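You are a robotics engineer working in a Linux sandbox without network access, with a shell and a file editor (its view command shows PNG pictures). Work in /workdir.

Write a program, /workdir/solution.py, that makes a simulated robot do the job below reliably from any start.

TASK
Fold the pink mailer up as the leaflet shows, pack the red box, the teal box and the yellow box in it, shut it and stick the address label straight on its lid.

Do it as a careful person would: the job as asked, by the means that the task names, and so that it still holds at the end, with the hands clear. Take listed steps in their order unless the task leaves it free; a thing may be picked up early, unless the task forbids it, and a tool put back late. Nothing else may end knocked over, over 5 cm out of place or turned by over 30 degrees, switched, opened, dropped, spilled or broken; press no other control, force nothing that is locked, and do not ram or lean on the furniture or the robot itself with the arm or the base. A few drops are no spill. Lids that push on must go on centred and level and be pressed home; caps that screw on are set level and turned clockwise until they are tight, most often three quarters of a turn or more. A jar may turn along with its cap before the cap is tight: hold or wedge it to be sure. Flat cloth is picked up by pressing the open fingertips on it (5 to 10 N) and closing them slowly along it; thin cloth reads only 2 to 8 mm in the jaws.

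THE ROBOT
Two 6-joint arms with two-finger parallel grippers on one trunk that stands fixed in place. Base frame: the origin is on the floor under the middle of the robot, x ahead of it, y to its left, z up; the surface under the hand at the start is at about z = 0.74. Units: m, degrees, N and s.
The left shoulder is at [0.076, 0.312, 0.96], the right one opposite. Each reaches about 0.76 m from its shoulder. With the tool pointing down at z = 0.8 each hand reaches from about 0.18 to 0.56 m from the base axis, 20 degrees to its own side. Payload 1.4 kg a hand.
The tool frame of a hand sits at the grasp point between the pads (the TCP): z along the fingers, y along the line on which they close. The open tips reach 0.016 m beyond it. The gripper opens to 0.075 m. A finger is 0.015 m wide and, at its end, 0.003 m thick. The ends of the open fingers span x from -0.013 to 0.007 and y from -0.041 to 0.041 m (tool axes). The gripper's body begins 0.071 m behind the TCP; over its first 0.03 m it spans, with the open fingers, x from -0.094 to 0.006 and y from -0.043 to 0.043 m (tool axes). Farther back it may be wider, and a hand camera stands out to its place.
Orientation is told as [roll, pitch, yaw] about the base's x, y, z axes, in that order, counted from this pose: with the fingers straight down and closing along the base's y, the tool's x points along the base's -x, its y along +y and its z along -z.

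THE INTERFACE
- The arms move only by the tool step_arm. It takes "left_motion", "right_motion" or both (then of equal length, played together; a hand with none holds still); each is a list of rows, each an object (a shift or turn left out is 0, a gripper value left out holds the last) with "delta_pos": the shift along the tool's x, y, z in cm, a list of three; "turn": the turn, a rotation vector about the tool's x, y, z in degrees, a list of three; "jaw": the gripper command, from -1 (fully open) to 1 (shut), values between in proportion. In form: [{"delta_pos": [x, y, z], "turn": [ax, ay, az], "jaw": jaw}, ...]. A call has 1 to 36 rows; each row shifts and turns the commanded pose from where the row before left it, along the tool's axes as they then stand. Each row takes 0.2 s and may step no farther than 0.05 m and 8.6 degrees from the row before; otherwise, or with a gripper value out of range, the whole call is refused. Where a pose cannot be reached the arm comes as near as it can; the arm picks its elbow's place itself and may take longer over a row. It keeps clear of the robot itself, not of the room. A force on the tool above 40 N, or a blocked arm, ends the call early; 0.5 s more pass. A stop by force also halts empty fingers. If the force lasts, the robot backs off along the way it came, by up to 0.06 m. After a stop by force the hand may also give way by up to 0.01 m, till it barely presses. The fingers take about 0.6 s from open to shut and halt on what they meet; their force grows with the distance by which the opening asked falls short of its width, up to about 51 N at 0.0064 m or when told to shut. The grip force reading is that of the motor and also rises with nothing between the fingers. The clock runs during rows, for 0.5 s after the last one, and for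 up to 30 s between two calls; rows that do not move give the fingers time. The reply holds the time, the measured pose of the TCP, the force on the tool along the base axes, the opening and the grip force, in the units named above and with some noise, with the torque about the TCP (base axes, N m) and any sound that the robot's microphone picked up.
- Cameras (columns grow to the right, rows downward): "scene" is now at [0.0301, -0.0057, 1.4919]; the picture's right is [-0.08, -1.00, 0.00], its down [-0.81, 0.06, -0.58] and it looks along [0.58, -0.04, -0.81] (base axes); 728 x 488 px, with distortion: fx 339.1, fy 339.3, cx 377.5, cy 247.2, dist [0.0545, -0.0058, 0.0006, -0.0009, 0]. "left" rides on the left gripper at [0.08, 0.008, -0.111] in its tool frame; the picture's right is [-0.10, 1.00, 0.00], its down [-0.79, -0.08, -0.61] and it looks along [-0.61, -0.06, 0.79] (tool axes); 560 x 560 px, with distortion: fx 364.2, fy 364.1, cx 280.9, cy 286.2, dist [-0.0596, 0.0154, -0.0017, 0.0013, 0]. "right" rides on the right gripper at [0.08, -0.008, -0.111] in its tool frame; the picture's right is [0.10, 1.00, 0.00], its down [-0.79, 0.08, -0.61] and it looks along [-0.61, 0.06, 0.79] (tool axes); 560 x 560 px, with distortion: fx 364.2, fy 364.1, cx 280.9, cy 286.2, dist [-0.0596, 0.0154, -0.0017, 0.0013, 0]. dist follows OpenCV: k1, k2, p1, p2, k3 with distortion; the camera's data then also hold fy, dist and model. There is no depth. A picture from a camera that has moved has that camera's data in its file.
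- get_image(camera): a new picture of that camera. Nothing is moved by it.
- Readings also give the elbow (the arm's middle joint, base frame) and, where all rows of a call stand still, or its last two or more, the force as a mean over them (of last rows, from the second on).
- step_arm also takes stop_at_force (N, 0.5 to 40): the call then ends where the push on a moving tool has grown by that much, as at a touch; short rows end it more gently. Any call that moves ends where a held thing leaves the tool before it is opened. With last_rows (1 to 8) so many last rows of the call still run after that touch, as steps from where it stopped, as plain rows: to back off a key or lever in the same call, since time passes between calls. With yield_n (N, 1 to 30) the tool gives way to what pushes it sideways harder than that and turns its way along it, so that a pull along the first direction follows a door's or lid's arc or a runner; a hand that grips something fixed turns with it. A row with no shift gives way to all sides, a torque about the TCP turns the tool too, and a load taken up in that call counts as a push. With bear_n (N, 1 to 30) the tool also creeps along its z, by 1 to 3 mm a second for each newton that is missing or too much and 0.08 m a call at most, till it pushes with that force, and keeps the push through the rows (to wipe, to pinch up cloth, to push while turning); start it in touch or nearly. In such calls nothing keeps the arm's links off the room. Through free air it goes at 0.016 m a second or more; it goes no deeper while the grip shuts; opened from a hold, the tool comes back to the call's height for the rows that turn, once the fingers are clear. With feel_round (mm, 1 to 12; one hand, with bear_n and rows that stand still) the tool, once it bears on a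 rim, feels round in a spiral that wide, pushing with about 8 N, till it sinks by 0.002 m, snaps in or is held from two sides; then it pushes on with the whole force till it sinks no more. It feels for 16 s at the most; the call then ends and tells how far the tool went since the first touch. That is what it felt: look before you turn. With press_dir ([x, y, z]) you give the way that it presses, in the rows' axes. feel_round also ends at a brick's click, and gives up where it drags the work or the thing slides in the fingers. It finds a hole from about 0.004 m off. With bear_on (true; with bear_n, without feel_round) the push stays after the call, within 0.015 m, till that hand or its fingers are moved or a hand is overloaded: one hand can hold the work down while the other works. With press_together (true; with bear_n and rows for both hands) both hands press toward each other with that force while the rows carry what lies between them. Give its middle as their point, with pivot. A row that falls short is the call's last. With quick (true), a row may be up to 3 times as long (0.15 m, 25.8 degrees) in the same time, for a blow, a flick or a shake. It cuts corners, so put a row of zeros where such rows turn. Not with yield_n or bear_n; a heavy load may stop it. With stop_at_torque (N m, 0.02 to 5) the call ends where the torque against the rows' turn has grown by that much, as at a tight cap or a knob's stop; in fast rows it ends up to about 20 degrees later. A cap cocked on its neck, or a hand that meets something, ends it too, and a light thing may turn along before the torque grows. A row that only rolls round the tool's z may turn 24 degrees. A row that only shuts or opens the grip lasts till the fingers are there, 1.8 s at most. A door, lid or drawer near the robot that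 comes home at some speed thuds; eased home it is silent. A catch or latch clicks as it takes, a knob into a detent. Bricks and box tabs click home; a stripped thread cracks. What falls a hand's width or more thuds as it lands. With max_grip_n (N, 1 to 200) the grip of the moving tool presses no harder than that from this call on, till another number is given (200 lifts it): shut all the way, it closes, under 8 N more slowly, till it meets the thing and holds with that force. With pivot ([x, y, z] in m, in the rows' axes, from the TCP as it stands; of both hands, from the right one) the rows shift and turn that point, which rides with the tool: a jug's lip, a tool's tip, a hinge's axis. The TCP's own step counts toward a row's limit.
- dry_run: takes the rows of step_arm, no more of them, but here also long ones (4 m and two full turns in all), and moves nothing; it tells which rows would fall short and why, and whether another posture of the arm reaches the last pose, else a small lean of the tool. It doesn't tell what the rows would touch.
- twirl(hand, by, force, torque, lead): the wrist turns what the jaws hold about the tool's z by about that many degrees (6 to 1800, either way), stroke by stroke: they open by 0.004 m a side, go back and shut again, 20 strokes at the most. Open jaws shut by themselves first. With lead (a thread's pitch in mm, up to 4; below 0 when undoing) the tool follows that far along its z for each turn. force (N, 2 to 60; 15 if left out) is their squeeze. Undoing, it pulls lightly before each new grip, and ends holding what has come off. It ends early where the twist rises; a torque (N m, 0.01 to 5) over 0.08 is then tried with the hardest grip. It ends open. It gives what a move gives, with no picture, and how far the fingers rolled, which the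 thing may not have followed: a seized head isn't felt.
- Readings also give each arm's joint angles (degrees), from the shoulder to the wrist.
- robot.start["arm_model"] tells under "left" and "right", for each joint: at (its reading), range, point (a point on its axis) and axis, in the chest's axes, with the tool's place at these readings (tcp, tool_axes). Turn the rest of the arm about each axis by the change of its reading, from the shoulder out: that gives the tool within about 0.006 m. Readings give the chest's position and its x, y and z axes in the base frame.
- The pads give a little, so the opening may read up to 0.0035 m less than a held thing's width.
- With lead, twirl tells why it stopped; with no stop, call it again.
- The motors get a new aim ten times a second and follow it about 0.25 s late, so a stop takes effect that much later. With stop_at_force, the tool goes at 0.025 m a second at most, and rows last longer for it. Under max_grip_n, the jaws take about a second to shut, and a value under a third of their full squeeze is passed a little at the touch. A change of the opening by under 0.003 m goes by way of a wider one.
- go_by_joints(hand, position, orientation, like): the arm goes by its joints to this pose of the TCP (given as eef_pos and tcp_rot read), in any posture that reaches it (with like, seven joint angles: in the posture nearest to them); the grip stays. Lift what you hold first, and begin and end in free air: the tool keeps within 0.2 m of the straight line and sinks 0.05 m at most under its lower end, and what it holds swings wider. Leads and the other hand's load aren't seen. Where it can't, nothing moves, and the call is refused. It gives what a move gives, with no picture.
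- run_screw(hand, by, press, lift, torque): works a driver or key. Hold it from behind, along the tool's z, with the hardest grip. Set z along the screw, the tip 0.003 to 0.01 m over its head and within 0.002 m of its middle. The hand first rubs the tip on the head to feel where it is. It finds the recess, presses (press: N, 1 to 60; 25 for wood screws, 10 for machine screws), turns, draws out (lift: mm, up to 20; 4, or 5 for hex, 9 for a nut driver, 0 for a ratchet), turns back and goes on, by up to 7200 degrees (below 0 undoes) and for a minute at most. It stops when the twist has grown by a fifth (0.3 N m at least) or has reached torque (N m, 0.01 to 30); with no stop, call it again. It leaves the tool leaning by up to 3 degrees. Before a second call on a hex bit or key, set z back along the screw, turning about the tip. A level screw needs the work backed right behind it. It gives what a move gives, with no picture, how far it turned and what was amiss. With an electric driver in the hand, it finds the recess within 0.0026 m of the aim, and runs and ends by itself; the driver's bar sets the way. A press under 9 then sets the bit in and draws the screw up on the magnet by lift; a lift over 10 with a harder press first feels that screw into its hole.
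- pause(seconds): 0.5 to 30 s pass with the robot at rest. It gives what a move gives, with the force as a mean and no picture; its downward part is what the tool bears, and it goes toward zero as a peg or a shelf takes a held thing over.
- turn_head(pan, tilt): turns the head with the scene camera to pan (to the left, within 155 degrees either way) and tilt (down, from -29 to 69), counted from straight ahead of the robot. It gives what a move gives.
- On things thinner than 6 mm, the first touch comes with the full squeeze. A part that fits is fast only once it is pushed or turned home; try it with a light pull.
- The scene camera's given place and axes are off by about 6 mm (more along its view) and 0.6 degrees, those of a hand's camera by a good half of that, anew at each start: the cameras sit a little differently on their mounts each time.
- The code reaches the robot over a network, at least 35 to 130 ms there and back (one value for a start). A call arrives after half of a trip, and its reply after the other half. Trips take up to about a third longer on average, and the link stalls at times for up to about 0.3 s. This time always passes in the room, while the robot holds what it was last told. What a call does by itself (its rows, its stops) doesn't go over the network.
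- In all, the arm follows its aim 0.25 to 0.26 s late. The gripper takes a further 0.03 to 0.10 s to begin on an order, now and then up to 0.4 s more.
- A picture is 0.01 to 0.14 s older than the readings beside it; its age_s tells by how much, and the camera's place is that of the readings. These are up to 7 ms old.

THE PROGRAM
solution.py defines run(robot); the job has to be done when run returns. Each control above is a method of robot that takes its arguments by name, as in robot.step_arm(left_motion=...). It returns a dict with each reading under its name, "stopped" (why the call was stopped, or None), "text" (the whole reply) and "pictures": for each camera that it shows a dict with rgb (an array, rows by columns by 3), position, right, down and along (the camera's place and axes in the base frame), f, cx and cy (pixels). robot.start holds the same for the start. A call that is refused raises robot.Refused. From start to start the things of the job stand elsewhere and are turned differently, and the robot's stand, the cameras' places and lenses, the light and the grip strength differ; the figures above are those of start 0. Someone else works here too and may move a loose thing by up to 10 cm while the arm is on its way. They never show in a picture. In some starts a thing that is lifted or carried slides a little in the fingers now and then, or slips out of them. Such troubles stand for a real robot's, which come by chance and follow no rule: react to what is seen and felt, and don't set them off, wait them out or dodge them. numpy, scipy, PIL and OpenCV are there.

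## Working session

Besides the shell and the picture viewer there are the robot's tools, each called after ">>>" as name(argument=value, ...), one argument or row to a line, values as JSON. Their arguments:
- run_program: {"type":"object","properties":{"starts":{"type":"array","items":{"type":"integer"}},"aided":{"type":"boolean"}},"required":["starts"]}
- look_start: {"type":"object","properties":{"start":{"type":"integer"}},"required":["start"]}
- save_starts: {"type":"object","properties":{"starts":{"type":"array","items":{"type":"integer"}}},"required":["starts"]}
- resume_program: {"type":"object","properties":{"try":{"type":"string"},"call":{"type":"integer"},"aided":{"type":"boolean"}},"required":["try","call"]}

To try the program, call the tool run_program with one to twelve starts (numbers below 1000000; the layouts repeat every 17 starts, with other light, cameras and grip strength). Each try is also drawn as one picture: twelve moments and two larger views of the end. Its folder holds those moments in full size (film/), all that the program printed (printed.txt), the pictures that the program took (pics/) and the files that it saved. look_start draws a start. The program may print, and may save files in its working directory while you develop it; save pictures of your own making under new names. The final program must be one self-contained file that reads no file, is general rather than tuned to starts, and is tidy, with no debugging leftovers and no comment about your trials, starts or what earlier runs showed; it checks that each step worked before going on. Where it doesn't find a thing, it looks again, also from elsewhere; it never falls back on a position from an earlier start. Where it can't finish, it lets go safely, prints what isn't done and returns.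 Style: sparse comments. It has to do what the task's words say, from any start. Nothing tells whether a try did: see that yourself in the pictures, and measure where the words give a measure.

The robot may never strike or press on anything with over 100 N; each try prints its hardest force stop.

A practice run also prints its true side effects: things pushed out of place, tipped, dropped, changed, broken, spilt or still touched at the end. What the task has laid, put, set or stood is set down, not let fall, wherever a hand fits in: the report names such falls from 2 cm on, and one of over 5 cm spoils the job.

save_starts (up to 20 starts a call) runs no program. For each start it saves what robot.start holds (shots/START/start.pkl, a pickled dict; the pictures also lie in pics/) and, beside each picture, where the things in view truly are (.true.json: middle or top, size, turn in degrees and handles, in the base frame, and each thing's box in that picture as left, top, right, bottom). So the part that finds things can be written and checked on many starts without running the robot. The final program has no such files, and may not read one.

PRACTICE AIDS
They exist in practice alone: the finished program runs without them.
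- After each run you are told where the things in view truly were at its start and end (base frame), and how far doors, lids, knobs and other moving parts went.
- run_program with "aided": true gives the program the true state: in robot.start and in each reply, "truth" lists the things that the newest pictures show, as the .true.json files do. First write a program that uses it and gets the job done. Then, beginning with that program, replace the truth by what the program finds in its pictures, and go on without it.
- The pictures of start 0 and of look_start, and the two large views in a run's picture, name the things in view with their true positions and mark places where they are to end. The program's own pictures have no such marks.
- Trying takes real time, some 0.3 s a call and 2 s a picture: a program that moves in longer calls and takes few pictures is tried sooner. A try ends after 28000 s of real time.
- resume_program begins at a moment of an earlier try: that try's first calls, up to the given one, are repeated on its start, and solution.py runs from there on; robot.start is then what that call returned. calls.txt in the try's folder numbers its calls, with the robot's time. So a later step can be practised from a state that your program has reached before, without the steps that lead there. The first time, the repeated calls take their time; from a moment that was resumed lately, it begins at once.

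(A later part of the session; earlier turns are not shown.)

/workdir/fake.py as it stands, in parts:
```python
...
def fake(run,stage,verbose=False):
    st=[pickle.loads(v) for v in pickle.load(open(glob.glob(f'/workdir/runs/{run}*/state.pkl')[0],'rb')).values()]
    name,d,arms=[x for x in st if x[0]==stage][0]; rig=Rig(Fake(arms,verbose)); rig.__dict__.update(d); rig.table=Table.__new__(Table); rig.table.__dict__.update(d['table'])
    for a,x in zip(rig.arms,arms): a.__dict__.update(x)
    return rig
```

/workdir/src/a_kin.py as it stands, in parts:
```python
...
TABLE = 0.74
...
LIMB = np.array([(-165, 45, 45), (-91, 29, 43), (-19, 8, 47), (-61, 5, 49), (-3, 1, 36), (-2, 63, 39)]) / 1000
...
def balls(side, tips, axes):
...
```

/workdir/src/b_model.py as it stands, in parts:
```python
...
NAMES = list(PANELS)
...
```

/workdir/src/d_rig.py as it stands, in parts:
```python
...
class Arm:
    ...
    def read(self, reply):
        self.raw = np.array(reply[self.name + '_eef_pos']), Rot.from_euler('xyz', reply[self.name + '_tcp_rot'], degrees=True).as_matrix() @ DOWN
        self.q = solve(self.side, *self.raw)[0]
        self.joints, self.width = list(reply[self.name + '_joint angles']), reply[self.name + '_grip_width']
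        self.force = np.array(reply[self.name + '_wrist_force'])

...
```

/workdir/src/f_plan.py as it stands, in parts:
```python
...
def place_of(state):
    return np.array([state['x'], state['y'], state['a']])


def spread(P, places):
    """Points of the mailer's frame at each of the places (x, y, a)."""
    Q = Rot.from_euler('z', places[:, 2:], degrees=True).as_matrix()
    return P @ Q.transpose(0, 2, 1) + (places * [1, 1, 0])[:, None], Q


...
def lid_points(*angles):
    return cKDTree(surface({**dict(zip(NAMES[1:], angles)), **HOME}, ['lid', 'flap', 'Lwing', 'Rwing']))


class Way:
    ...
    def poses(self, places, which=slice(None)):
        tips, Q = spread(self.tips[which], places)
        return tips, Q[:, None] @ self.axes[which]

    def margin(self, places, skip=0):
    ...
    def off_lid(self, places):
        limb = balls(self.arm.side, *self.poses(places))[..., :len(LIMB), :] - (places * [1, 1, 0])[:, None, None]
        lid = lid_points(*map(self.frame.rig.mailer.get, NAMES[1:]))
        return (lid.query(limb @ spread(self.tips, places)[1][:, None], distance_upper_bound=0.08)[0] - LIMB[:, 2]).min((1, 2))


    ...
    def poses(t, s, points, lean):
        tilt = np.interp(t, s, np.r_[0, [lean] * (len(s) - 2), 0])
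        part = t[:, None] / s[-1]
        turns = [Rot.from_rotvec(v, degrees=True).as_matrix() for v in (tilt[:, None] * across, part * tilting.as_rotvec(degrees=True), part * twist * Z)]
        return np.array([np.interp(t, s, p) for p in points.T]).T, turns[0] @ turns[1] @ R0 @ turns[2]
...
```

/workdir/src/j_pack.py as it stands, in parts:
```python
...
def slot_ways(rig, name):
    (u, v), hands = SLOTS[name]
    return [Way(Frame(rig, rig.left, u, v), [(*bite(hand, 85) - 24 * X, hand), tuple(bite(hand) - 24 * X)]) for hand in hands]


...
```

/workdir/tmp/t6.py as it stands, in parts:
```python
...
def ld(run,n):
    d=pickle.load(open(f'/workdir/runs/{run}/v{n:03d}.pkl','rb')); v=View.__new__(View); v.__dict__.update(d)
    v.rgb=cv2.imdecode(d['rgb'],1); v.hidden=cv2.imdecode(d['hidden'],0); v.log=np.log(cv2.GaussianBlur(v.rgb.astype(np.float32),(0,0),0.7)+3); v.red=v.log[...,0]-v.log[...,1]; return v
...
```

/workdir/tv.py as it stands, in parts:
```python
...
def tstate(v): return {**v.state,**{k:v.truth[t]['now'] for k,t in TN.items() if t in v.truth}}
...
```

```bash
cd /workdir && cat src/d_rig.py src/a_kin.py
```

```text
OPEN, SHUT = 0.075, 0.0


class Arm:
    """Turns true poses of a point of the hand into rows, allowing for the arm's errors and its joints' friction."""

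    def __init__(self, name, reply):
        self.name, self.side = name, 1 if name == 'left' else -1
        self.error, self.lag, self.bias, self.point = np.zeros(20), LAG.copy(), np.zeros(6), TIP
        self.read(reply)
        self.opening, self.load = self.width, 0
        self.sync()

    def read(self, reply):
        self.raw = np.array(reply[self.name + '_eef_pos']), Rot.from_euler('xyz', reply[self.name + '_tcp_rot'], degrees=True).as_matrix() @ DOWN
        self.q = solve(self.side, *self.raw)[0]
        self.joints, self.width = list(reply[self.name + '_joint angles']), reply[self.name + '_grip_width']
        self.force = np.array(reply[self.name + '_wrist_force'])

    def sync(self):
        """After a stop the commanded pose is not known, and is inferred from where the arm rests."""
        self.want, self.lead, self.push, self.lost = self.q, np.zeros(6), np.zeros(3), True
        self.sent = chain(self.side, self.q - self.bias)[:2]

    def pose(self, q=None):
        p, R = true_pose(self.side, self.q if q is None else q, self.error)
        return p + R @ self.point, R

    def aim(self):
        return self.pose(self.want)

    def room(self, tip, R):
        """Degrees (or mm of stretch) by which the arm stays within its range at these poses of its tip."""
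        q, stretch = solve(self.side, tip - R @ TIP - self.error[6:9], R)
        q = q - self.error[:6]
        return np.minimum(np.minimum(q - LOW, HIGH - q).min(-1), stretch + 5)

    def steps(self, path, speed, spin):
        """path: (place, axes, opening, push in N), None for what stays; gives the same for each row."""
        last, out = (*self.aim(), self.opening, self.push), []
        for point in path:
            p0, R0, w0, f0 = last
            p, R, w, f = last = [old if new is None else new for old, new in zip_longest(last, point)]
            by = turn_of(R0.T @ R)
            n = int(max(1, np.ceil(max(norm(p - p0) / speed, norm(by) / spin, norm((f - f0) * [4, 4, 1]) / 50) / 0.2 - 1e-3)))
            out += [(p0 + (p - p0) * k, R0 @ turn(by, k), w0 + (w - w0) * k, f0 + (f - f0) * k) for k in np.arange(1, n + 1) / n]
        return out

    def give(self, q, push):
        if not push.any():
            return 0
        lever = np.array([self.pose(q + d)[0] for d in 0.1 * np.eye(6)]) - self.pose(q)[0]
        return np.degrees(lever / np.radians(0.1) @ push / STIFF)

    def row(self, p, R, opening, push):
        q = np.clip(true_joints(self.side, p - R @ self.point, R, self.error), LOW + 1, HIGH - 1)
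        self.lead = np.clip(self.lead + (q - self.want) / 0.1, -1, 1)
        self.want, self.opening, self.push = q, opening, push
        p, R, _ = chain(self.side, np.clip(q + self.give(q, push) + self.lead * self.lag - self.bias, LOW + 0.5, HIGH - 0.5))
        p0, R0 = self.sent
        shift, by = R0.T @ (p - p0), turn_of(R0.T @ R)
        k = 1 / max(1, norm(shift) / 0.0495, norm(by) / 8.5)
        self.sent = p0 + R0 @ shift * k, R0 @ turn(by, k)
        return {'delta_pos': (shift * k * 100).tolist(), 'turn': (by * k).tolist(), 'jaw': float(np.clip(1 - 2 * opening / OPEN, -1, 1))}

    def parts(self):
        p, R = true_pose(self.side, self.q, self.error)
        j = chain(self.side, self.q)[2]
        return [P @ R.T + p for P in hand_parts(self.width)] + [rod(j[2], j[3], 0.045), rod(j[1] + 0.05 * Z, j[2], 0.042), rod(j[0], j[1], 0.055)]

    def camera(self, q, mount, error):
        p, R = true_pose(self.side, q, error)
        return p + R @ (mount[0] + error[14:17]), R @ turn(error[17:]) @ mount[1]


class Rig:
    def __init__(self, robot):
        self.robot = robot
        self.left, self.right = self.arms = Arm('left', robot.start), Arm('right', robot.start)
        self.scene_error = np.zeros(6)
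        self.mailer = {**dict.fromkeys(NAMES[1:], 0), 'x': 0.4, 'y': -0.1, 'a': 0.0}
        self.table = Table(0.19, [])
        self.clicks, self.whites = 0, {}
        self.loose, self.shapes, self.done, self.carried = set(), [], set(), None
        self.label_nod, self.labelled = 0, False
        self.tries, self.chance = 0, np.random.RandomState(0)

    def whim(self, *shape):
        """Noise for choices, so that a step that has failed is done otherwise the next time."""
        return self.chance.uniform(0, 2 * self.tries, shape)

    def expect(self, *shapes):
        """The angles that some creases may have when the mailer is next looked over, the likeliest first."""
        self.shapes = shapes
        self.loose.update(*shapes)

    def fix(self, angles):
        self.mailer.update(angles)
        self.loose -= set(angles)

    def call(self, name, **args):
        reply = getattr(self.robot, name)(**args)
        for arm in self.arms if name != 'get_image' else ():
            arm.read(reply)
        self.clicks += sum(line.count('click') for line in reply['text'].split('\n') if line.startswith('heard'))
        return reply

    def other(self, arm):
        return self.left if arm is self.right else self.right

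    def move(self, paths, speed=0.15, spin=30, wait=0, free=False, point=TIP, **options):
        """paths: arm -> path. With free, the hands end touching nothing, and a lasting error is learnt."""
        for arm in paths:
            arm.point = point
        steps = {arm: arm.steps(path, speed, spin) for arm, path in paths.items()}
        count = max(map(len, steps.values())) + wait
        first = 0
        while first < count:
            rows = {arm.name + '_motion': [arm.row(*s[min(k, len(s) - 1)]) for k in range(first, min(first + 36, count))] for arm, s in steps.items()}
            reply = self.call('step_arm', **rows, **options)
            why, text = reply['stopped'] or '', reply['text']
            short = {name: float(by) for name, by in re.findall(r'(\w+) hand out of reach.*?short by ([\d.]+)', text)}
            allowed = 0 if 'would meet' in text else 0.012
            cut = [arm for arm in self.arms if why and (arm in steps or f'({arm.name} hand)' in text) or short.get(arm.name, -1) >= allowed]
            for arm in self.arms:
                arm.lost |= arm.name in short
            for arm in cut:
                arm.sync()
                if not why:
                    self.anchor(arm)
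            if cut and 'left the tool' not in why:
                raise Stop(why or 'a pose was out of reach')
            first += max(1, int(re.search(r'in row (\d+)|$', text)[1] or 1)) if cut else 36
        for arm in steps if free else ():
            miss = arm.pose()[0] - arm.aim()[0]
            if norm(miss) > 0.008: note('   miss', arm.name, miss * 1000, arm.force)
            if norm(miss) > 0.012 and arm.force @ miss > 9 * norm(miss) and not arm.lost:
                raise Stop('the hand met something')
            if arm.lost:
                self.anchor(arm)
            else:
                arm.bias = np.clip(arm.bias + 0.2 * (arm.q - arm.want), -1, 1)

    def anchor(self, arm):
        """Rows are relative, so after a stop the commanded pose is set anew, to where the arm is."""
        arm.want, arm.sent = arm.q, chain(arm.side, arm.q + arm.lead * arm.lag - arm.bias)[:2]
        p, R = arm.sent
        with suppress(self.robot.Refused):
            self.call('go_by_joints', hand=arm.name, position=p.tolist(), orientation=Rot.from_matrix(R @ DOWN.T).as_euler('xyz', degrees=True).tolist(), like=arm.joints)
            arm.lost = False

    def view(self, arm=None):
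        name = arm.name if arm else 'scene'
        view = View(self.call('get_image', camera=name)['pictures'][name])
        if arm:
            p, R = arm.raw
            view.mount = R.T @ (view.p - p), R.T @ view.R
            view.p, view.R = arm.camera(arm.q, view.mount, arm.error)
            view.pivot = arm.pose()[0] - view.p
            view.hide(arm.parts()[:7] + self.other(arm).parts())
        else:
            view.p, view.R = view.moved(self.scene_error)
            view.hide(self.left.parts() + self.right.parts())
        view.white = self.whites.get(name)
        return view


class Frame:
    """One hand at a point of the mailer, or of another thing. Places are in mm; x is turned by `way`, y is mirrored if `flip` is -1."""

    def __init__(self, rig, arm, u=0, v=0, way=0, flip=1, thing=None, nod=0):
        self.rig, self.arm, self.flip, self.thing, self.nod = rig, arm, flip, thing, nod
        self.at, self.way = np.array([u, v, 0]) / 1000, turn(Z, way)
        self.mirror = np.array([1, flip, 1])

    def pose(self, m=None):
        m = m or self.thing or self.rig.mailer
        Q = turn(Z, m['a'])
        return np.array([m['x'], m['y'], TABLE + m.get('z', 0)]) + Q @ self.at, Q @ self.way

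    def path(self, points, m=None):
        """points: (x, y, z[, hand, as axes or as for tool()[, opening[, push]]]), None for what stays."""
        origin, axes = self.pose(m)
        out = []
        for x, y, z, hand, opening, push in ((*p, None, None, None)[:6] for p in points):
            R = None if hand is None else axes @ (axes_of(hand) * np.outer(self.mirror, self.mirror)) @ turn(Y, -self.nod)
            out.append((origin + axes @ (self.mirror * [x, y, z]) / 1000, R, opening, push and axes @ (self.mirror * push)))
        return out

    def local(self, p):
        origin, axes = self.pose()
        return (p - origin) @ axes * self.mirror * 1000

    def tip(self):
        return self.local(self.arm.pose()[0])

    def go(self, *points, **options):
        return self.rig.move({self.arm: self.path(points)}, **options)

    def reach(self, point):
        travel(self.rig, {self.arm: self.path([point])[0]})
import re
from collections import Counter
from contextlib import suppress
from functools import lru_cache
from itertools import islice, product, zip_longest

import cv2
import numpy as np
from scipy.optimize import least_squares
from scipy.sparse import coo_matrix
from scipy.sparse.csgraph import dijkstra
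from scipy.spatial import ConvexHull, cKDTree
from scipy.spatial.transform import Rotation as Rot

TABLE = 0.74
X, Y, Z = np.eye(3)
DOWN = np.diag([-1.0, 1.0, -1.0])
TIP = np.array([0.0, 0.0, 0.016])
WRIST = np.array([0.044, 0.0, 0.1662])
UPPER, FORE, KNEE, LINK = 0.264, np.hypot(0.245, 0.06), np.arctan2(0.06, 0.245), 0.0741
LOW = np.array([-148, -88, 2, -88, 2, -118.0])
HIGH = np.array([173, 118, 175, 88, 178, 118.0])
STIFF = np.array([80, 80, 80, 10, 10, 10.0])
LAG = np.array([0.23, 0.85, 0.6, 0.52, 0.53, 0.47])
# errors of an arm: joint zeros, shift, sag, tilt of its foot, shift and turn of its camera
ARM_ERROR = np.array([2.5] * 6 + [0.02] * 3 + [0.6] * 3 + [0.6] * 2 + [0.004] * 3 + [0.4] * 3)


class Trouble(Exception):
    pass


class Stop(Trouble):
    pass


class Hopeless(Trouble):
    pass


def turn(axis, deg=1.0):
    return cv2.Rodrigues(np.array(axis, float) * np.radians(deg))[0]


def turn_of(R):
    return Rot.from_matrix(R).as_rotvec(degrees=True)


def unit(deg):
    a = np.radians(deg)
    return np.stack([np.cos(a), np.sin(a), 0 * a], -1)


def bearing(v):
    return np.degrees(np.arctan2(v[..., 1], v[..., 0]))


def dot(a, b):
    return (a * b).sum(-1)


def wrap(deg):
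    return (deg + 180) % 360 - 180


def norm(v):
    return np.linalg.norm(v, axis=-1)


def tool(heading, lean_x=0.0, lean_y=0.0, nod=0.0):
    """Fingers down, heel towards `heading`; the wrist leans towards x and y, and by `nod` to the camera's side."""
    return turn([-lean_y, lean_x, 0]) @ turn(Z, heading) @ DOWN @ turn(Y, -nod)


def axes_of(hand):
    return tool(*hand) if isinstance(hand, tuple) else hand


def shoulder(side):
    return np.array([0.06, 0.3 * side, 0.96])


def chain(side, q):
    """Pose of the TCP and the places of the joints (side: 1 left, -1 right)."""
    a, b, c, d, e, f = np.radians(q)
    u = unit(-side * q[0])
    n = np.array([-u[1], u[0], 0.0])
    fore = b + c - np.pi / 2
    pitch = fore + d
    joints = [shoulder(side) + 0.02 * u]
    for length, slope in ((UPPER, b - np.pi / 2), (FORE, fore - KNEE), (LINK, pitch)):
        joints.append(joints[-1] + length * (np.cos(slope) * u - np.sin(slope) * Z))
    back = -np.sin(pitch) * u - np.cos(pitch) * Z
    z = np.sin(e) * (np.cos(pitch) * u - np.sin(pitch) * Z) - side * np.cos(e) * n
    x = np.cos(f) * back - side * np.sin(f) * np.cross(z, back)
    R = np.array([x, np.cross(z, x), z]).T
    return joints[3] + R @ WRIST, R, np.array(joints)


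def solve(side, p, R):
    """Joint angles for poses of the TCP, and the mm by which the arm could stretch farther."""
    w = p - R @ WRIST - shoulder(side)
    a = bearing(w)
    u = unit(a)
    x, z = R[..., 0], R[..., 2]
    swing = np.arcsin(np.clip(dot(z, unit(a + 90)), -1, 1))
    pitch = np.arctan2(-z[..., 2], dot(z, u))
    r, h = dot(w, u) - 0.02 - LINK * np.cos(pitch), w[..., 2] + LINK * np.sin(pitch)
    d = np.hypot(r, h)
    b = np.pi / 2 - np.arctan2(h, r) - np.arccos(np.clip((UPPER ** 2 + d * d - FORE ** 2) / (2 * UPPER * d), -1, 1))
    fore = KNEE - np.arctan2(h - UPPER * np.cos(b), r - UPPER * np.sin(b))
    back = -np.sin(pitch)[..., None] * u - np.cos(pitch)[..., None] * Z
    roll = np.arctan2(dot(x, np.cross(z, back)), dot(x, back))
    q = np.stack([np.radians(-side * a), b, np.pi / 2 + fore - b, pitch - fore, np.pi / 2 + side * swing, -side * roll], -1)
    return np.degrees(q), (UPPER + FORE - 0.012 - d) * 1000


def sag(side, q, error):
    joints = chain(side, q)[2]
    return error[:6] + np.r_[0, error[9:12] * ((joints[3] - joints[:3]) @ unit(-side * q[0])) / 0.3, 0, 0]


def true_pose(side, q, error):
    p, R, _ = chain(side, q + sag(side, q, error))
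    tilt = turn([*error[12:14], 0])
    return shoulder(side) + tilt @ (p - shoulder(side)) + error[6:9], tilt @ R


def true_joints(side, p, R, error):
    tilt = turn([*error[12:14], 0]).T
    q = solve(side, shoulder(side) + tilt @ (p - error[6:9] - shoulder(side)), tilt @ R)[0]
    return q - sag(side, q, error)


def corners(xs, ys, zs):
    return np.array([[x, y, z] for x in xs for y in ys for z in zs], float)


def rod(a, b, r):
    return np.vstack([p + r * np.vstack([np.eye(3), -np.eye(3), corners(*[(-0.58, 0.58)] * 3)]) for p in (a, b)])


def hand_parts(width):
    """Convex pieces in the tool frame: finger ends, finger roots, body, then motor and camera."""
    profile = [(0.0, 0.007, 0.0025), (0.026, 0.028, 0.006), (0.045, 0.052, 0.014), (0.064, 0.094, 0.022), (0.087, 0.094, 0.022)]
    parts = [np.vstack([corners((-x, 0.007), (s * width / 2, s * (width / 2 + t)), (0.016 - h,)) for h, x, t in piece])
             for piece in (profile[:2], profile[1:3], profile[2:]) for s in (1, -1)]
    return parts + [corners((-0.094, 0.006), (-0.043, 0.043), (-0.071, -0.101)),
                    rod([-0.044, 0, -0.11], [-0.044, 0, -0.17], 0.032),
                    rod([0.087, 0, -0.12], [0.087, 0, -0.122], 0.02), rod([0.08, 0, -0.125], [-0.02, 0, -0.125], 0.007)]


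# balls that fill an arm, in mm: three along the forearm, three at the wrist, then the hand from its motor to its tip
LIMB = np.array([(-165, 45, 45), (-91, 29, 43), (-19, 8, 47), (-61, 5, 49), (-3, 1, 36), (-2, 63, 39)]) / 1000
HAND = np.array([(-43, 0, -171, 34), (-43, 0, -135, 28), (90, 0, -136, 18.5), (30, 0, -140, 12), (-75, 0, -98, 24), (-12, 0, -100, 24), (-82, 50, -75, 15),
                 (-82, -50, -75, 15), (-30, 35, -80, 18), (-30, -35, -80, 18), (-22, 0, -48, 30), (-10, 0, -26, 19), (-2, 0, -6, 8)]) / 1000
RADII = np.r_[LIMB[:, 2], HAND[:, 3]]


def balls(side, tips, axes):
    q = np.radians(solve(side, tips - axes @ TIP, axes)[0])
    u = unit(-side * np.degrees(q[..., :1]))
    fore = q[..., 1:2] + q[..., 2:3] - np.pi / 2
    slope = np.repeat(np.concatenate([fore - KNEE, fore + q[..., 3:4]], -1), 3, -1)[..., None]
    along, across = np.cos(slope) * u - np.sin(slope) * Z, np.sin(slope) * u + np.cos(slope) * Z
    ends = (tips - axes @ (TIP + WRIST))[..., None, :] - along[..., 3:4, :] * np.repeat([LINK, 0], 3)[:, None]
    return np.concatenate([ends + along * LIMB[:, :1] + across * LIMB[:, 1:2], HAND[:, :3] @ np.swapaxes(axes, -1, -2) + tips[..., None, :]], -2)


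def off_trunk(C):
    """The least gap between an arm's balls and the platform or the arms' feet."""
    x, y, z = np.moveaxis(C, -1, 0)
    platform = norm(np.maximum(np.stack([x - 0.165, abs(y) - 0.462, z - 0.862], -1), 0))
    foot = norm(np.maximum(np.stack([x - 0.105, abs(abs(y) - 0.3) - 0.053, z - 1.005], -1), 0))
    return (np.minimum(platform - 0.012 * (RADII == HAND[2, 3]), foot) - RADII).min(-1)


def between(A, B, count=None):
    """The least gap between the balls of the two arms."""
    A, B, r = A[..., :count, :], B[..., :count, :], RADII[:count]
    squares = dot(A, A)[..., None] + dot(B, B)[..., None, :] - 2 * A @ np.swapaxes(B, -1, -2)
    return (np.sqrt(abs(squares)) - r - r[:, None]).min((-1, -2))
```

```bash
cd /workdir && cat smoke.py fake.py plan.py tmp/t6.py; cat sm.py; ls runs | tail -15
```

```text
exec(open('/workdir/plan.py').read())
import types
V=len(sys.argv)>2 and sys.argv[1]=='v'
LOG=[]
def note(*a):
    if a[0] in ('goal','carry','drag','   ways','TROUBLE','TROUBLE hopeless','!! route','!! room','--'): LOG.append(' '.join((np.array2string(x.round(),precision=0).replace('.','') if isinstance(x,np.ndarray) else f'{x:.0f}' if isinstance(x,float) else str(x)) for x in (a if a[0] not in('carry','drag') else (a[0],a[-1]))).replace('  ',' ').strip())
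mtruth=angles=goods=lambda:''; TRUTH={}; GIVE_UP,EACH=3,2
def mark(*a): pass
Fake.turn_head=lambda s,**k:s.reply()
ROWS=[0,0]
_sa=Fake.step_arm
def sa(s,**k):
    n=max(len(k.get('left_motion',[])),len(k.get('right_motion',[]))); assert 0<n<=36; json.dumps({a:b for a,b in k.items()}); ROWS[0]+=1; ROWS[1]+=n; return _sa(s,**k)
Fake.step_arm=sa
_mv=Rig.move
def mv(self,paths,speed=0.15,spin=30,tag=None,**k):
    for arm,path in paths.items():
        arm.point=k.get('point',TIP); m=min(arm.room(p+R@(TIP-arm.point),R) for p,R,*_ in arm.steps(path,speed,spin))
        if m<1: note('!! room',arm.name,round(m),tag)
    return _mv(self,paths,speed,spin,**k)
Rig.move=mv; Rig.view=lambda s,arm=None:'view'
def look(rig,shapes=(),share=0): rig.mailer={k:np.float64(v) for k,v in {**rig.mailer,**(shapes[0] if shapes else {})}.items()}; return 'view'
def peek(m,shapes=({},)): return types.SimpleNamespace(state={**m.rig.mailer,**shapes[0]},e=np.zeros(6))
def clamp(m,p): m.go((*p[:3],None,SHUT),wait=3)
_sq=squeeze
def squeeze(m): _sq(m); m.rig.clicks=2
_drag=drag
def drag(rig,path,spots): _drag(rig,path,spots)
for s in map(int,sys.argv[1+V:]):
    rig=layout(s); survey=lambda v,st:rig.table; t=time.time(); LOG.clear(); ROWS[:]=0,0
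    for a in rig.arms: a.lag=a.lag*0
    rig.done|={x[0] for x in STEPS[:4]}|{x[0] for x in STEPS if 'pack' in x[0]}
    f=LAY[s][2]; lab=dict(x=f[0],y=f[1],a=f[2]+90)
    see_label=lambda v,near,reach,*a: lab if np.hypot(*(near[:2]-f[:2]))<0.02 or reach>0.1 else dict(zip('xya',near))
    rig.clicks=2
    left=work(rig)
    out=' | '.join(LOG).replace('-- ','\n  ').replace('the ','').replace('goal ','')
    print(s,left[:1],'calls',ROWS[0],'sim',round(ROWS[0]*0.6+ROWS[1]*0.2),'cpu',round(time.time()-t),'carry',out.count('carry'),'drag',out.count('drag'),out if V else [l for l in LOG if l.startswith(('TR','!!')) and not (l.startswith('!! route') and float(l.split()[-1])<15)],flush=True)
exec(open('/workdir/tv.py').read())
def note(*a): print(*a)
class Fake:
    def __init__(s,arms,verbose=True): s.P={a['name']:list(a['sent']) for a in arms}; s.W={a['name']:a['width'] for a in arms}; s.start=s.reply(); s.verbose=verbose
    def reply(s):
        r={'stopped':None,'text':''}
        for n,(p,R) in s.P.items(): r.update({n+'_eef_pos':p,n+'_tcp_rot':Rot.from_matrix(R@DOWN).as_euler('xyz',degrees=True),n+'_grip_width':s.W[n],n+'_wrist_force':[0,0,0],n+'_joint angles':[0]*7})
        return r
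    Refused=KeyboardInterrupt
    def go_by_joints(s,**k): return s.reply()
    def step_arm(s,**k):
        for n in s.P:
            for i,row in enumerate(k.get(n+'_motion',[])):
                p,R=s.P[n]; s.P[n]=[p+R@row['delta_pos']/100,R@turn(row['turn'])]; s.W[n]=(1-row['jaw'])/2*OPEN
                if s.verbose==n: print(n,i+1,(s.P[n][0]*1000).round(),solve(1 if n=='left' else -1,*s.P[n])[0].round(1))
        return s.reply()
def fake(run,stage,verbose=False):
    st=[pickle.loads(v) for v in pickle.load(open(glob.glob(f'/workdir/runs/{run}*/state.pkl')[0],'rb')).values()]
    name,d,arms=[x for x in st if x[0]==stage][0]; rig=Rig(Fake(arms,verbose)); rig.__dict__.update(d); rig.table=Table.__new__(Table); rig.table.__dict__.update(d['table'])
    for a,x in zip(rig.arms,arms): a.__dict__.update(x)
    return rig
exec(open('/workdir/fake.py').read())
LEAF=[(.82,.28),(.72,.19),(.76,.23),(.74,.205),(.71,.19),(.79,.228),(.685,.19),(.68,.19),(.79,.28),(.67,.19),(.76,.225),(.755,.225),(.64,.19),(.69,.2),(.72,.2),(.74,.215),(.675,.19)]
LAY="0: .481,-.059,-25|.509,.276,90|.445,-.393,-78; 1: .379,-.101,-36|.404,.207,90|.387,-.503,-103; 2: .495,.086,-100|.458,.32,80|.432,-.351,-75; 3: .494,-.256,114|.433,.105,110|.422,-.557,-69; 4: .356,-.003,14|.463,.267,87|.398,-.38,-82; 5: .427,-.176,-20|.439,.16,90|.467,-.48,-98; 6: .328,-.182,-9|.57,.146,90|.383,-.497,-77; 7: .344,-.25,-21|.444,.123,90|.365,-.507,-122; 8: .443,-.156,28|.492,.183,100|.518,-.495,-97; 9: .345,-.153,-16|.318,.267,160|.392,-.471,-122; 10: .449,.056,38|.425,.351,72|.462,-.295,-72; 11: .423,.003,-33|.447,.285,95|.436,-.399,-88; 12: .298,-.154,15|.358,.154,78|.309,-.462,-119; 13: .332,-.24,37|.385,.148,100|.384,-.503,-126; 14: .376,-.178,2|.347,.261,13|.404,-.51,-96; 15: .394,-.113,-2|.595,.209,76|.43,-.518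,-83; 16: .419,-.205,102|.487,.187,90|.387,-.444,-104"
LAY=[[np.array(eval(p)) for p in l.split(':')[1].split('|')] for l in LAY.split(';')]
def layout(s):
    p,R=np.array([.23,.33,.976]),tool(0); rig=Rig(Fake([dict(name='left',sent=(p,R),width=0),dict(name='right',sent=(p*[1,-1,1],R),width=0)],False))
    m,b,f=LAY[s]; rig.mailer.update(zip('xya',m))
    def box(c,a,h): q=(GRID[...,:2]-c)@turn(Z,a)[:2,:2]; return (abs(q)<h).all(-1)
    fc=f[:2]+unit(f[2]+90)[:2]*0.035; fm=np.any([box(fc+(fc-[.03,0])*k,f[2],[.06,.06]) for k in (0,.05,.11)],0)
    rig.table=Table(LEAF[s][1],[(.04,box(b[:2],b[2],[.065,.135])),(.08,fm|np.roll(fm,-6,0)),(.3,GRID[...,0]>LEAF[s][0])]); return rig
def tryjobs(rig,*jobs):
    here=place_of(rig.mailer); sc=margins(jobs[0],here[None]).max()
    if sc>7: return f'{sc:.0f}'
    g=best_place(rig,jobs); sp=slide(rig,g)[1]; rig.mailer.update(zip('xya',g)); return f'({sc:.0f})>{g[0]*1000:.0f},{g[1]*1000:.0f},{g[2]:.0f} m{margins(jobs[0],g[None]).max():.0f} s{sp:.0f}'
def why(way,place):
    tips,Q=spread(way.tips,np.array([place],float)); R=Q[0]@way.axes; q,st=solve(way.arm.side,tips[0]-R@TIP,R)
    m=np.minimum(q-LOW,HIGH-q)
    print(way.arm.name,way.frame.flip,way.frame.at[:2],' '.join(f"{'s' if s+5<x.min() else x.argmin()}:{min(s+5,x.min()):.0f}" for x,s in zip(m,st)), 'tot',way.margin(np.array([place],float)).round())
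def amap(rig,job,amin=-180):
    P=corners(np.arange(0.29,0.5,0.015),np.arange(-0.32,0.13,0.02),np.arange(-180,180,10)); ok=standing(rig,P)>8; P=P[ok]; sc=margins(job,P).max((1,2))
    print(' | '.join(f"{a}: {sc[k].max():.0f}@{P[k][sc[k].argmax()][0]*1000:.0f},{P[k][sc[k].argmax()][1]*1000:.0f} n{(sc[k]>9).sum()}" for a in range(-180,180,10) for k in [P[:,2]==a] if k.any() and sc[k].max()>0))
def terms(way,place):
    P=np.array([place],float); tips,axes=way.poses(P); tips,axes=tips[0],axes[0]; arm=way.arm; rig=way.frame.rig
    q,st=solve(arm.side,tips-axes@TIP,axes); m=np.minimum(q-LOW,HIGH-q); k=np.unravel_index(m.argmin(),m.shape)
    C=balls(arm.side,tips,axes); cl=rig.table.clearance(C)-RADII; kc=np.unravel_index(cl.argmin(),cl.shape); tr=off_trunk(C)
    return f"{arm.name[0]}{way.frame.flip:+d} {way.points[0][3] if isinstance(way.points[0][3],tuple) else ''} j{k[1]}@{k[0]}:{m.min():.0f} st@{st.argmin()}:{st.min()+5:.0f} cl{kc[1]}@{kc[0]}:{cl.min()*700:.0f} tr@{tr.argmin()}:{(tr.min()-.012)*700:.0f}"
def pair(a,b,place):
    P=np.array([place],float); left=unit(90-P[:,2]); ap=a.wrists[:,None]-b.wrists
    crossed=((left@ap.reshape(-1,3).T*a.arm.side).min(1)+0.05)*500
    A,B=(balls(w.arm.side,*w.poses(P))[0][w.alone:] for w in (a,b)); g=between(A[:,None],B[None],-3)
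    return f"cross {crossed[0]:.0f} gap{np.unravel_index(g.argmin(),g.shape)[0]},{np.unravel_index(g.argmin(),g.shape)[1]}:{(g.min()-.015)*500:.0f}"
def explain(rig,job,place=None,n=1):
    P=PLACES[(standing(rig,PLACES)[0]>8)&BENCH] if place is None else np.array([place],float); S=margins(job,P)
    for f in np.argsort(-S,None)[:n]:
        k,i,j=np.unravel_index(f,S.shape); print('  ',(P[k]*[1000,1000,1]).round(),S[k,i,j].round(),'|',terms(job[0][i],P[k]),*(['|',terms(job[1][j],P[k]),'|',pair(job[0][i],job[1][j],P[k])] if len(job)>1 else []))
exec(open('/workdir/tv.py').read())
import re
def views(run):
    for f in sorted(glob.glob(f'runs/{run}/v*.pkl')):
        yield int(f[-7:-4]), pickle.load(open(f,'rb'))
def ld(run,n):
    d=pickle.load(open(f'/workdir/runs/{run}/v{n:03d}.pkl','rb')); v=View.__new__(View); v.__dict__.update(d)
    v.rgb=cv2.imdecode(d['rgb'],1); v.hidden=cv2.imdecode(d['hidden'],0); v.log=np.log(cv2.GaussianBlur(v.rgb.astype(np.float32),(0,0),0.7)+3); v.red=v.log[...,0]-v.log[...,1]; return v
def boxviews(name):
    for s in (17,18,19,20,21,22,23,24,27,29,30,32):
        run=f'095_start{s}'; 
        for n,d in views(run):
            t=d['truth'].get(name+' box')
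            if n>60 and d['cam']=='left' and t and np.hypot(*(np.array(t['centre'])-d['hands'][0][0][0])[:2])<0.02 and d['hands'][0][1]>0.06: yield run,n
import sys,glob,re
for d in sorted(glob.glob(f'/workdir/runs/{sys.argv[1]}*'),key=lambda d:int(d.split('start')[1])):
    out=[];step='';n=0
    try: L=open(d+'/log.txt').read().split('\n')
    except OSError: continue
    for i,l in enumerate(L,1):
        if l.startswith('--'):
            w=l.split()[1:]; again=w[-1].isdigit(); step=' '.join(x for x in w if x!='the')
            if again: out.append(f'{i}:AGAIN {step}')
        elif l.startswith('TROUBLE'): out.append(f'{i}:[{step}] {l[8:110]}')
        elif l.startswith('!!') and not (l.startswith('!! route') and float(l.split()[-1])<15): out.append(f'{i}:{l[3:40]}')
        elif '** moved' in l: out.append(f'{i}:{l.strip()[3:60]}')
        elif '>>' in l and 'click' not in l and 'stopped in row' not in l: out.append(f'{i}:{l.strip()[4:90]}')
    last=[l for l in L if l.startswith('==')]
    print(d.split('_')[1], f"carry{sum(l.startswith('carry') for l in L)} drag{sum(l.startswith('drag ') for l in L)} lines{len(L)}", last[-1][2:150] if last else '', '\n    '+' ; '.join(out))
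095_start32
096_start0
097_start0
098_start25
098_start26
098_start28
098_start31
098_start33
098_start36
098_start37
098_start40
098_start41
098_start44
098_start46
098_start47
```

```bash
cd /workdir && cat tv.py | head -30; (python3 smoke.py 0 1 2 3 4 5 6 7 8 > tmp/s1.txt 2>&1 &) ; cat > tmp/c1.py <<'E'
exec(open('/workdir/plan.py').read())
exec(open('/workdir/tmp/t6.py').read().split('\n',1)[1])
for run,n in (('098_start28',104),('098_start44',122),('098_start36',104),('098_start25',100)):
    v=ld(run,n); rig=fake(run,'pack the yellow box'); rig.mailer=v.state
    here=place_of(rig.mailer)[None]
    print(run,here,{k:round(rig.mailer[k]) for k in ('back','lid','flap','Lwing')})
    for w in slot_ways(rig,'red'):
        print('  ',w.points[0][3],(w.off_lid(here)*1000).round(1),w.margin(here).round(1))
E
python3 tmp/c1.py; grep -h "^box red" runs/098_start{28,44,36,25}/log.txt
```

```text
import pickle,glob,sys,os,json,time
for f in sorted(glob.glob('/workdir/src/*.py')):
    exec(compile(open(f).read(),f,'exec'))
np.set_printoptions(precision=4,suppress=True,linewidth=200)
def draw(v,S,fit=None,sc=1):
    im=cv2.resize(v.rgb[:,:,::-1].copy(),None,fx=sc,fy=sc,interpolation=cv2.INTER_CUBIC); e=None if fit is None else fit.e
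    cs,_=cv2.findContours(cv2.resize(v.hidden,None,fx=sc,fy=sc),cv2.RETR_LIST,cv2.CHAIN_APPROX_NONE); cv2.drawContours(im,cs,-1,(0,200,200),1)
    for p in v.project(rim(S)[0],e): cv2.circle(im,tuple(np.clip((p+.5)*sc,-9999,9999).astype(int).tolist()),1,(255,80,0),-1)
    if fit is not None and fit.count:
        for p,r in zip(fit.edges[1],fit.edges[3]): cv2.circle(im,tuple(((p+.5)*sc).astype(int).tolist()),1,(0,255,0) if abs(r)<2 else (0,0,255),-1)
    return im
def sheet(ims,cols,sc=1,path='/workdir/tmp/a.png'):
    ims=[cv2.resize(i,None,fx=sc,fy=sc,interpolation=cv2.INTER_AREA) for i in ims]; H=max(i.shape[0] for i in ims); W=max(i.shape[1] for i in ims)
    ims=[cv2.copyMakeBorder(i,0,H-i.shape[0],0,W-i.shape[1],cv2.BORDER_CONSTANT) for i in ims]
    while len(ims)%cols: ims.append(np.zeros_like(ims[0]))
    cv2.imwrite(path,np.vstack([np.hstack(ims[k:k+cols]) for k in range(0,len(ims),cols)]))
def load(run,n):
    d=pickle.load(open(glob.glob(f'/workdir/runs/{run}*/v{n:03d}.pkl')[0],'rb')); v=View.__new__(View); v.__dict__.update(d)
    v.rgb=cv2.imdecode(d['rgb'],1); v.hidden=cv2.imdecode(d['hidden'],0); v.log=np.log(cv2.GaussianBlur(v.rgb.astype(np.float32),(0,0),0.7)+3); v.red=v.log[...,0]-v.log[...,1]; return v
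TN={'front':'front wall','back':'back wall','lid':'lid','flap':'tuck flap'}
for n,w in (('L','left '),('R','right ')): TN.update({n+'front ear':w+'front ear',n+'back ear':w+'back ear',n+'outer':w+'outer wall',n+'top':w+'wall top',n+'inner':w+'inner wall',n+'wing':w+'lid wing'})
def tstate(v): return {**v.state,**{k:v.truth[t]['now'] for k,t in TN.items() if t in v.truth}}
def shot(s):
    st=pickle.load(open(f'/workdir/shots/{s}/start.pkl','rb')); v=View(st['pictures']['scene']); arms=Arm('left',st),Arm('right',st); v.hide(arms[0].parts()+arms[1].parts())
    T={t['name']:t for t in (lambda j: j if isinstance(j,list) else j.get('things',j))(json.load(open(glob.glob(f'/workdir/shots/{s}/pics/*scene.true.json')[0])))}
    return v,T
098_start28 [[  0.3919  -0.0801 -20.25  ]] {'back': 85, 'lid': -1, 'flap': 0, 'Lwing': 0}
   (90, 10, 0, 0) [-28.6] [-6.5]
   (90, 10, 0, 15) [-26.1] [-29.6]
   (90, 10, 0, 30) [-21.8] [-58.6]
   (-90, 10, 0, 0) [-24.6] [-39.1]
   (-90, 10, 0, 15) [-26.4] [-10.8]
   (-90, 10, 0, 30) [-27.5] [-19.3]
098_start44 [[  0.429   -0.0431 -22.8202]] {'back': 90, 'lid': -9, 'flap': 10, 'Lwing': 0}
   (90, 10, 0, 0) [-31.6] [-22.1]
   (90, 10, 0, 15) [-29.4] [-17.8]
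   (90, 10, 0, 30) [-23.3] [-31.9]
   (-90, 10, 0, 0) [-25.9] [-15.5]
   (-90, 10, 0, 15) [-31.2] [-21.8]
   (-90, 10, 0, 30) [-31.6] [-22.1]
098_start36 [[ 0.3896  0.0129 -8.7927]] {'back': 87, 'lid': -10, 'flap': -1, 'Lwing': 0}
   (90, 10, 0, 0) [-11.6] [-8.1]
   (90, 10, 0, 15) [-9.5] [-5.]
   (90, 10, 0, 30) [-6.7] [-15.]
   (-90, 10, 0, 0) [-5.9] [-4.2]
   (-90, 10, 0, 15) [-7.2] [-5.1]
   (-90, 10, 0, 30) [-8.6] [-6.]
098_start25 [[  0.4488  -0.1415 -18.2815]] {'back': 86, 'lid': -8, 'flap': 1, 'Lwing': 0}
   (90, 10, 0, 0) [-13.4] [-63.6]
   (90, 10, 0, 15) [-11.9] [-96.2]
   (90, 10, 0, 30) [-9.5] [-128.5]
   (-90, 10, 0, 0) [-9.6] [-107.]
   (-90, 10, 0, 15) [-10.4] [-74.8]
   (-90, 10, 0, 30) [-10.9] [-41.3]
box red [362 278.4 -84.7] 10 15.08 40 (-90, 0, 0, 30)
box red [404.7 245 36.7] 10 17.88 40 (-90, 0, 0, 30)
box red [373.5 337.7 -100.7] 10 36.34 40 (-90, 0, 0, 30)
box red [582.5 203.1 -79.2] 10 16.25 40 (-90, 0, 0, 30)
```

```bash
cd /workdir && pkill -f smoke.py; cat > tmp/c1.py <<'E'
exec(open('/workdir/plan.py').read())
exec(open('/workdir/tmp/t6.py').read().split('\n',1)[1])
import re
for run in sorted(glob.glob('runs/09[58]_start*')):
    run=run.split('/')[1]
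    L=open(f'runs/{run}/log.txt').read().split('\n')
    ks=[i for i,l in enumerate(L) if l.startswith('-- pack the red')]
    if not ks: continue
    seg=L[ks[0]:]
    j=[i for i,l in enumerate(seg) if l.startswith('low')]
    if not j: continue
    n=[int(l.split()[1]) for l in seg[:j[0]] if l.strip().startswith(('peek','look'))][-1]
    hand=eval(re.search(r'\(.*\)',[l for l in seg[:j[0]] if l.startswith('box red')][-1])[0])
    v=ld(run,n); rig=fake(run,'pack the yellow box'); rig.mailer=tstate(v)
    here=place_of(rig.mailer)[None]
    w=[w for w in slot_ways(rig,'red') if w.points[0][3][::3]==hand[::3]][0]
    limb = balls(1, *w.poses(here))[..., :len(LIMB), :] - (here * [1, 1, 0])[:, None, None]
    lid = lid_points(*map(rig.mailer.get, NAMES[1:]))
    Q=limb @ spread(w.tips, here)[1][:, None]
    d,i=lid.query(Q); g=(d-LIMB[:,2])[0]; k=np.unravel_index(g.argmin(),g.shape)
    print(run,(here[0]*[1000,1000,1]).round(),hand,[round(rig.mailer[k]) for k in ('back','lid','flap')],np.array(k),round(g.min()*1000),((Q[0][k]-TABLE*Z)*1000).round(),((lid.data[i[0][k]]-TABLE*Z)*1000).round(),seg[j[0]][9:45])
E
python3 tmp/c1.py
```

```text
095_start18 [346. -55.  70.] (-90, 0, 0, 30) [91, -7, 2] [1 3] 5 [ 19.  71. 240.] [ 70.  72. 222.] l c [-36 2 69] d [-2 -1 2] w 0 F [1 
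095_start21 [320.  41.  81.] (-90, 0, 0, 30) [88, -2, 0] [1 3] 0 [ 21.  69. 240.] [ 67.  58. 228.] l c [-34 1 69] d [-8 -4 5] w 0 F [1 
095_start22 [368. -38.  70.] (-90, 0, 0, 30) [86, -3, 0] [1 4] 13 [  5.  50. 188.] [ 20.  82. 154.] l c [-36 2 71] d [-3 -8 3] w 0 F [1 
095_start30 [343. -74.  69.] (-90, 0, 0, 30) [88, -2, 1] [1 3] 2 [ 19.  71. 240.] [ 67.  72. 222.] l c [-34 1 69] d [-3 -3 6] w 0 F [2 
098_start25 [411.  -3.  80.] (-90, 0, 0, 30) [88, -1, 2] [1 3] 0 [ 19.  71. 240.] [ 65.  72. 222.] l c [-33 2 69] d [-4 -2 4] w 0 F [1 
098_start28 [347. -43.  81.] (-90, 0, 0, 30) [91, 2, 24] [1 3] -28 [ 22.  67. 241.] [ 23.  57. 222.] l c [-34 3 71] d [-8 -11 25] w 0 F [
098_start31 [364. -39.  70.] (-90, 0, 0, 30) [87, -1, 2] [1 3] 4 [ 18.  72. 240.] [ 68.  72. 222.] l c [-36 4 72] d [-4 0 6] w 0 F [1 2
098_start33 [357. -39.  70.] (-90, 0, 0, 30) [86, 0, 2] [1 3] 5 [ 18.  72. 240.] [ 70.  72. 222.] l c [-36 1 71] d [-5 -2 4] w 0 F [0 
098_start36 [348.  17.  80.] (-90, 0, 0, 30) [88, 0, 1] [1 3] -2 [ 20.  70. 240.] [ 64.  58. 228.] l c [-33 2 72] d [-2 -1 4] w 0 F [1 
098_start37 [350. -80.  80.] (-90, 0, 0, 30) [88, 0, 1] [1 3] -5 [ 22.  66. 241.] [ 63.  58. 228.] l c [-35 6 68] d [-4 -1 5] w 0 F [1 
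098_start41 [320. -60.  80.] (-90, 0, 0, 30) [88, -1, 0] [1 3] 0 [ 22.  65. 241.] [ 69.  58. 228.] l c [-31 2 71] d [-5 -3 6] w 0 F [0 
098_start44 [365.  58.  79.] (-90, 0, 0, 30) [89, 0, 21] [1 3] -18 [ 18.  72. 240.] [ 41.  57. 225.] l c [-33 0 71] d [-5 -2 2] w 0 F [-1
098_start46 [344. -59.  70.] (-90, 0, 0, 30) [87, 0, 1] [1 3] 2 [ 19.  71. 240.] [ 67.  72. 222.] l c [-35 0 71] d [-3 0 4] w 0 F [1 3
098_start47 [378. -42.  70.] (-90, 0, 0, 30) [88, -1, 2] [1 3] 0 [ 18.  73. 240.] [ 64.  72. 222.] l c [-34 2 71] d [-2 0 4] w 0 F [1 3
```

```bash
cd /workdir && for s in 28 44 37 25; do echo; echo $s; grep -n "" runs/098_start$s/log.txt | python3 -c "
import sys,re
last=None
for l in sys.stdin:
    m=re.search(r'TF(-?\d+)',l); 
    if l.split(':',1)[1].startswith('--'): print(l.strip()[:40],end=' ; ')
    if m and (last is None or abs(int(m[1])-last)>4): last=int(m[1]); print(l.split(':')[0],l.split(':',1)[1].split()[0],'TF',last,end=' ; ')
" | cut -c1-1500; done
```

```text
28
1:-- find the mailer ; 3:-- calibrate the left arm ; 7:-- calibrate the right arm ; 11:-- draw the mailer clear ; 15:-- raise the front wall ; 51:-- fold the back wall ; 67 rolled TF 10 ; 72 rolled TF 55 ; 74 pinch TF 24 ; 89 scoop TF 31 ; 90 clamp TF 40 ; 91 off TF 4 ; 107:-- fold the back wall 1 ; 141:-- crease the front wall ; 181:-- fold the left ears in ; 214:-- fold the left ears in 1 ; 226:-- fold the right ears in ; 250:-- roll the right wall ; 282:-- roll the left wall ; 322:-- pack the teal box ; 340:-- pack the yellow box ; 360:-- pack the red box ; 387 out TF 43 ; 391:-- fold the left wing ; 418:-- fold the right wing ; 430 flat TF 7 ; 434:-- find the label ; 437:-- shut the lid ; 459 lower TF 118 ; 461 off TF 88 ; 487 look TF 63 ; 489:-- shut the lid 1 ; 

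44
1:-- find the mailer ; 3:-- calibrate the left arm ; 7:-- calibrate the right arm ; 11:-- draw the mailer clear ; 27:-- draw the mailer clear 1 ; 33:-- draw the mailer clear 2 ; 39:-- draw the mailer clear 3 ; 45:-- draw the mailer clear 4 ; 49:-- raise the front wall ; 59:-- raise the front wall 1 ; 83:-- fold the back wall ; 112 rolled TF 10 ; 120 rolled TF 54 ; 122 pinch TF 23 ; 137 scoop TF 32 ; 138 clamp TF 43 ; 139 off TF 4 ; 154:-- fold the back wall 1 ; 181:-- fold the back wall 2 ; 189:-- fold the back wall 3 ; 232:-- crease the front wall ; 277:-- fold the left ears in ; 308:-- fold the right ears in ; 339:-- roll the right wall ; 379:-- roll the left wall ; 424:-- pack the teal box ; 441:-- pack the yellow box ; 457:-- pack the red box ; 477:-- fold the left wing ; 498 wing TF 49 ; 501 flat TF 6 ; 504 look TF 25 ; 506:-- fold the right wing ; 517 flat TF 4 ; 519 look TF 21 ; 521:-- fold the right wing 1 ; 531 flat TF 7 ; 533 look TF 21 ; 535:-- find the label ; 538:-- shut the lid ; 557 lower TF 92 ; 558 off TF 77 ; 561 TROUBLE TF 55 ; 564 == TF 50 ; 

37
1:-- find the mailer ; 3:-- calibrate the left arm ; 7:-- calibrate the right arm ; 11:-- draw the mailer clear ; 15:-- raise the front wall ; 46:-- fold the back wall ; 76 rolled TF 3 ; 81 rolled TF 46 ; 83 pinch TF 19 ; 116 scoop TF 27 ; 117 clamp TF 39 ; 118 off TF 4 ; 125 swing TF -2 ; 145:-- crease the front wall ; 197:-- fold the left ears in ; 219:-- fold the left ears in 1 ; 240:-- fold the left ears in 2 ; 265:-- fold the left ears in 3 ; 283:-- fold the right ears in ; 305:-- roll the right wall ; 345:-- roll the left wall ; 384:-- pack the teal box ; 410:-- pack the yellow box ; 426:-- pack the red box ; 444:-- fold the left wing ; 467:-- fold the right wing ; 483:-- find the label ; 486:-- shut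 the lid ; 501 lower TF 6 ; 508 crease TF 35 ; 509 crease TF 60 ; 510 crease TF 37 ; 511 away TF 28 ; 514 edge TF 52 ; 516 edge TF 92 ; 518 edge TF 116 ; 524 out TF 100 ; 525 home TF 88 ; 530:-- shut the lid 1 ; 562:-- shut the lid 2 ; 592:-- stick the label on ; 624:-- stick the label on 1 ; 635:-- stick the label on 2 ; 646:-- stick the label on 3 ; 657:-- stick the label on 4 ; 

25
1:-- find the mailer ; 3:-- calibrate the left arm ; 7:-- calibrate the right arm ; 11:-- draw the mailer clear ; 15:-- raise the front wall ; 46:-- fold the back wall ; 77 rolled TF 6 ; 83 rolled TF 50 ; 85 pinch TF 21 ; 100 scoop TF 30 ; 101 clamp TF 40 ; 102 off TF 4 ; 118:-- fold the back wall 1 ; 154:-- crease the front wall ; 182:-- fold the left ears in ; 204:-- fold the left ears in 1 ; 213:-- fold the right ears in ; 236:-- roll the right wall ; 268:-- roll the left wall ; 312:-- pack the teal box ; 328:-- pack the yellow box ; 344:-- pack the red box ; 371:-- fold the left wing ; 385:-- fold the right wing ; 409:-- find the label ; 412:-- shut the lid ; 439 crease TF 10 ; 440 crease TF 35 ; 441 crease TF 54 ; 442 crease TF 33 ; 443 away TF 25 ; 446 edge TF 47 ; 448 edge TF 86 ; 450 edge TF 112 ; 452 down TF 120 ; 456 down TF 100 ; 459 home TF 88 ; 464:-- stick the label on ; 
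```

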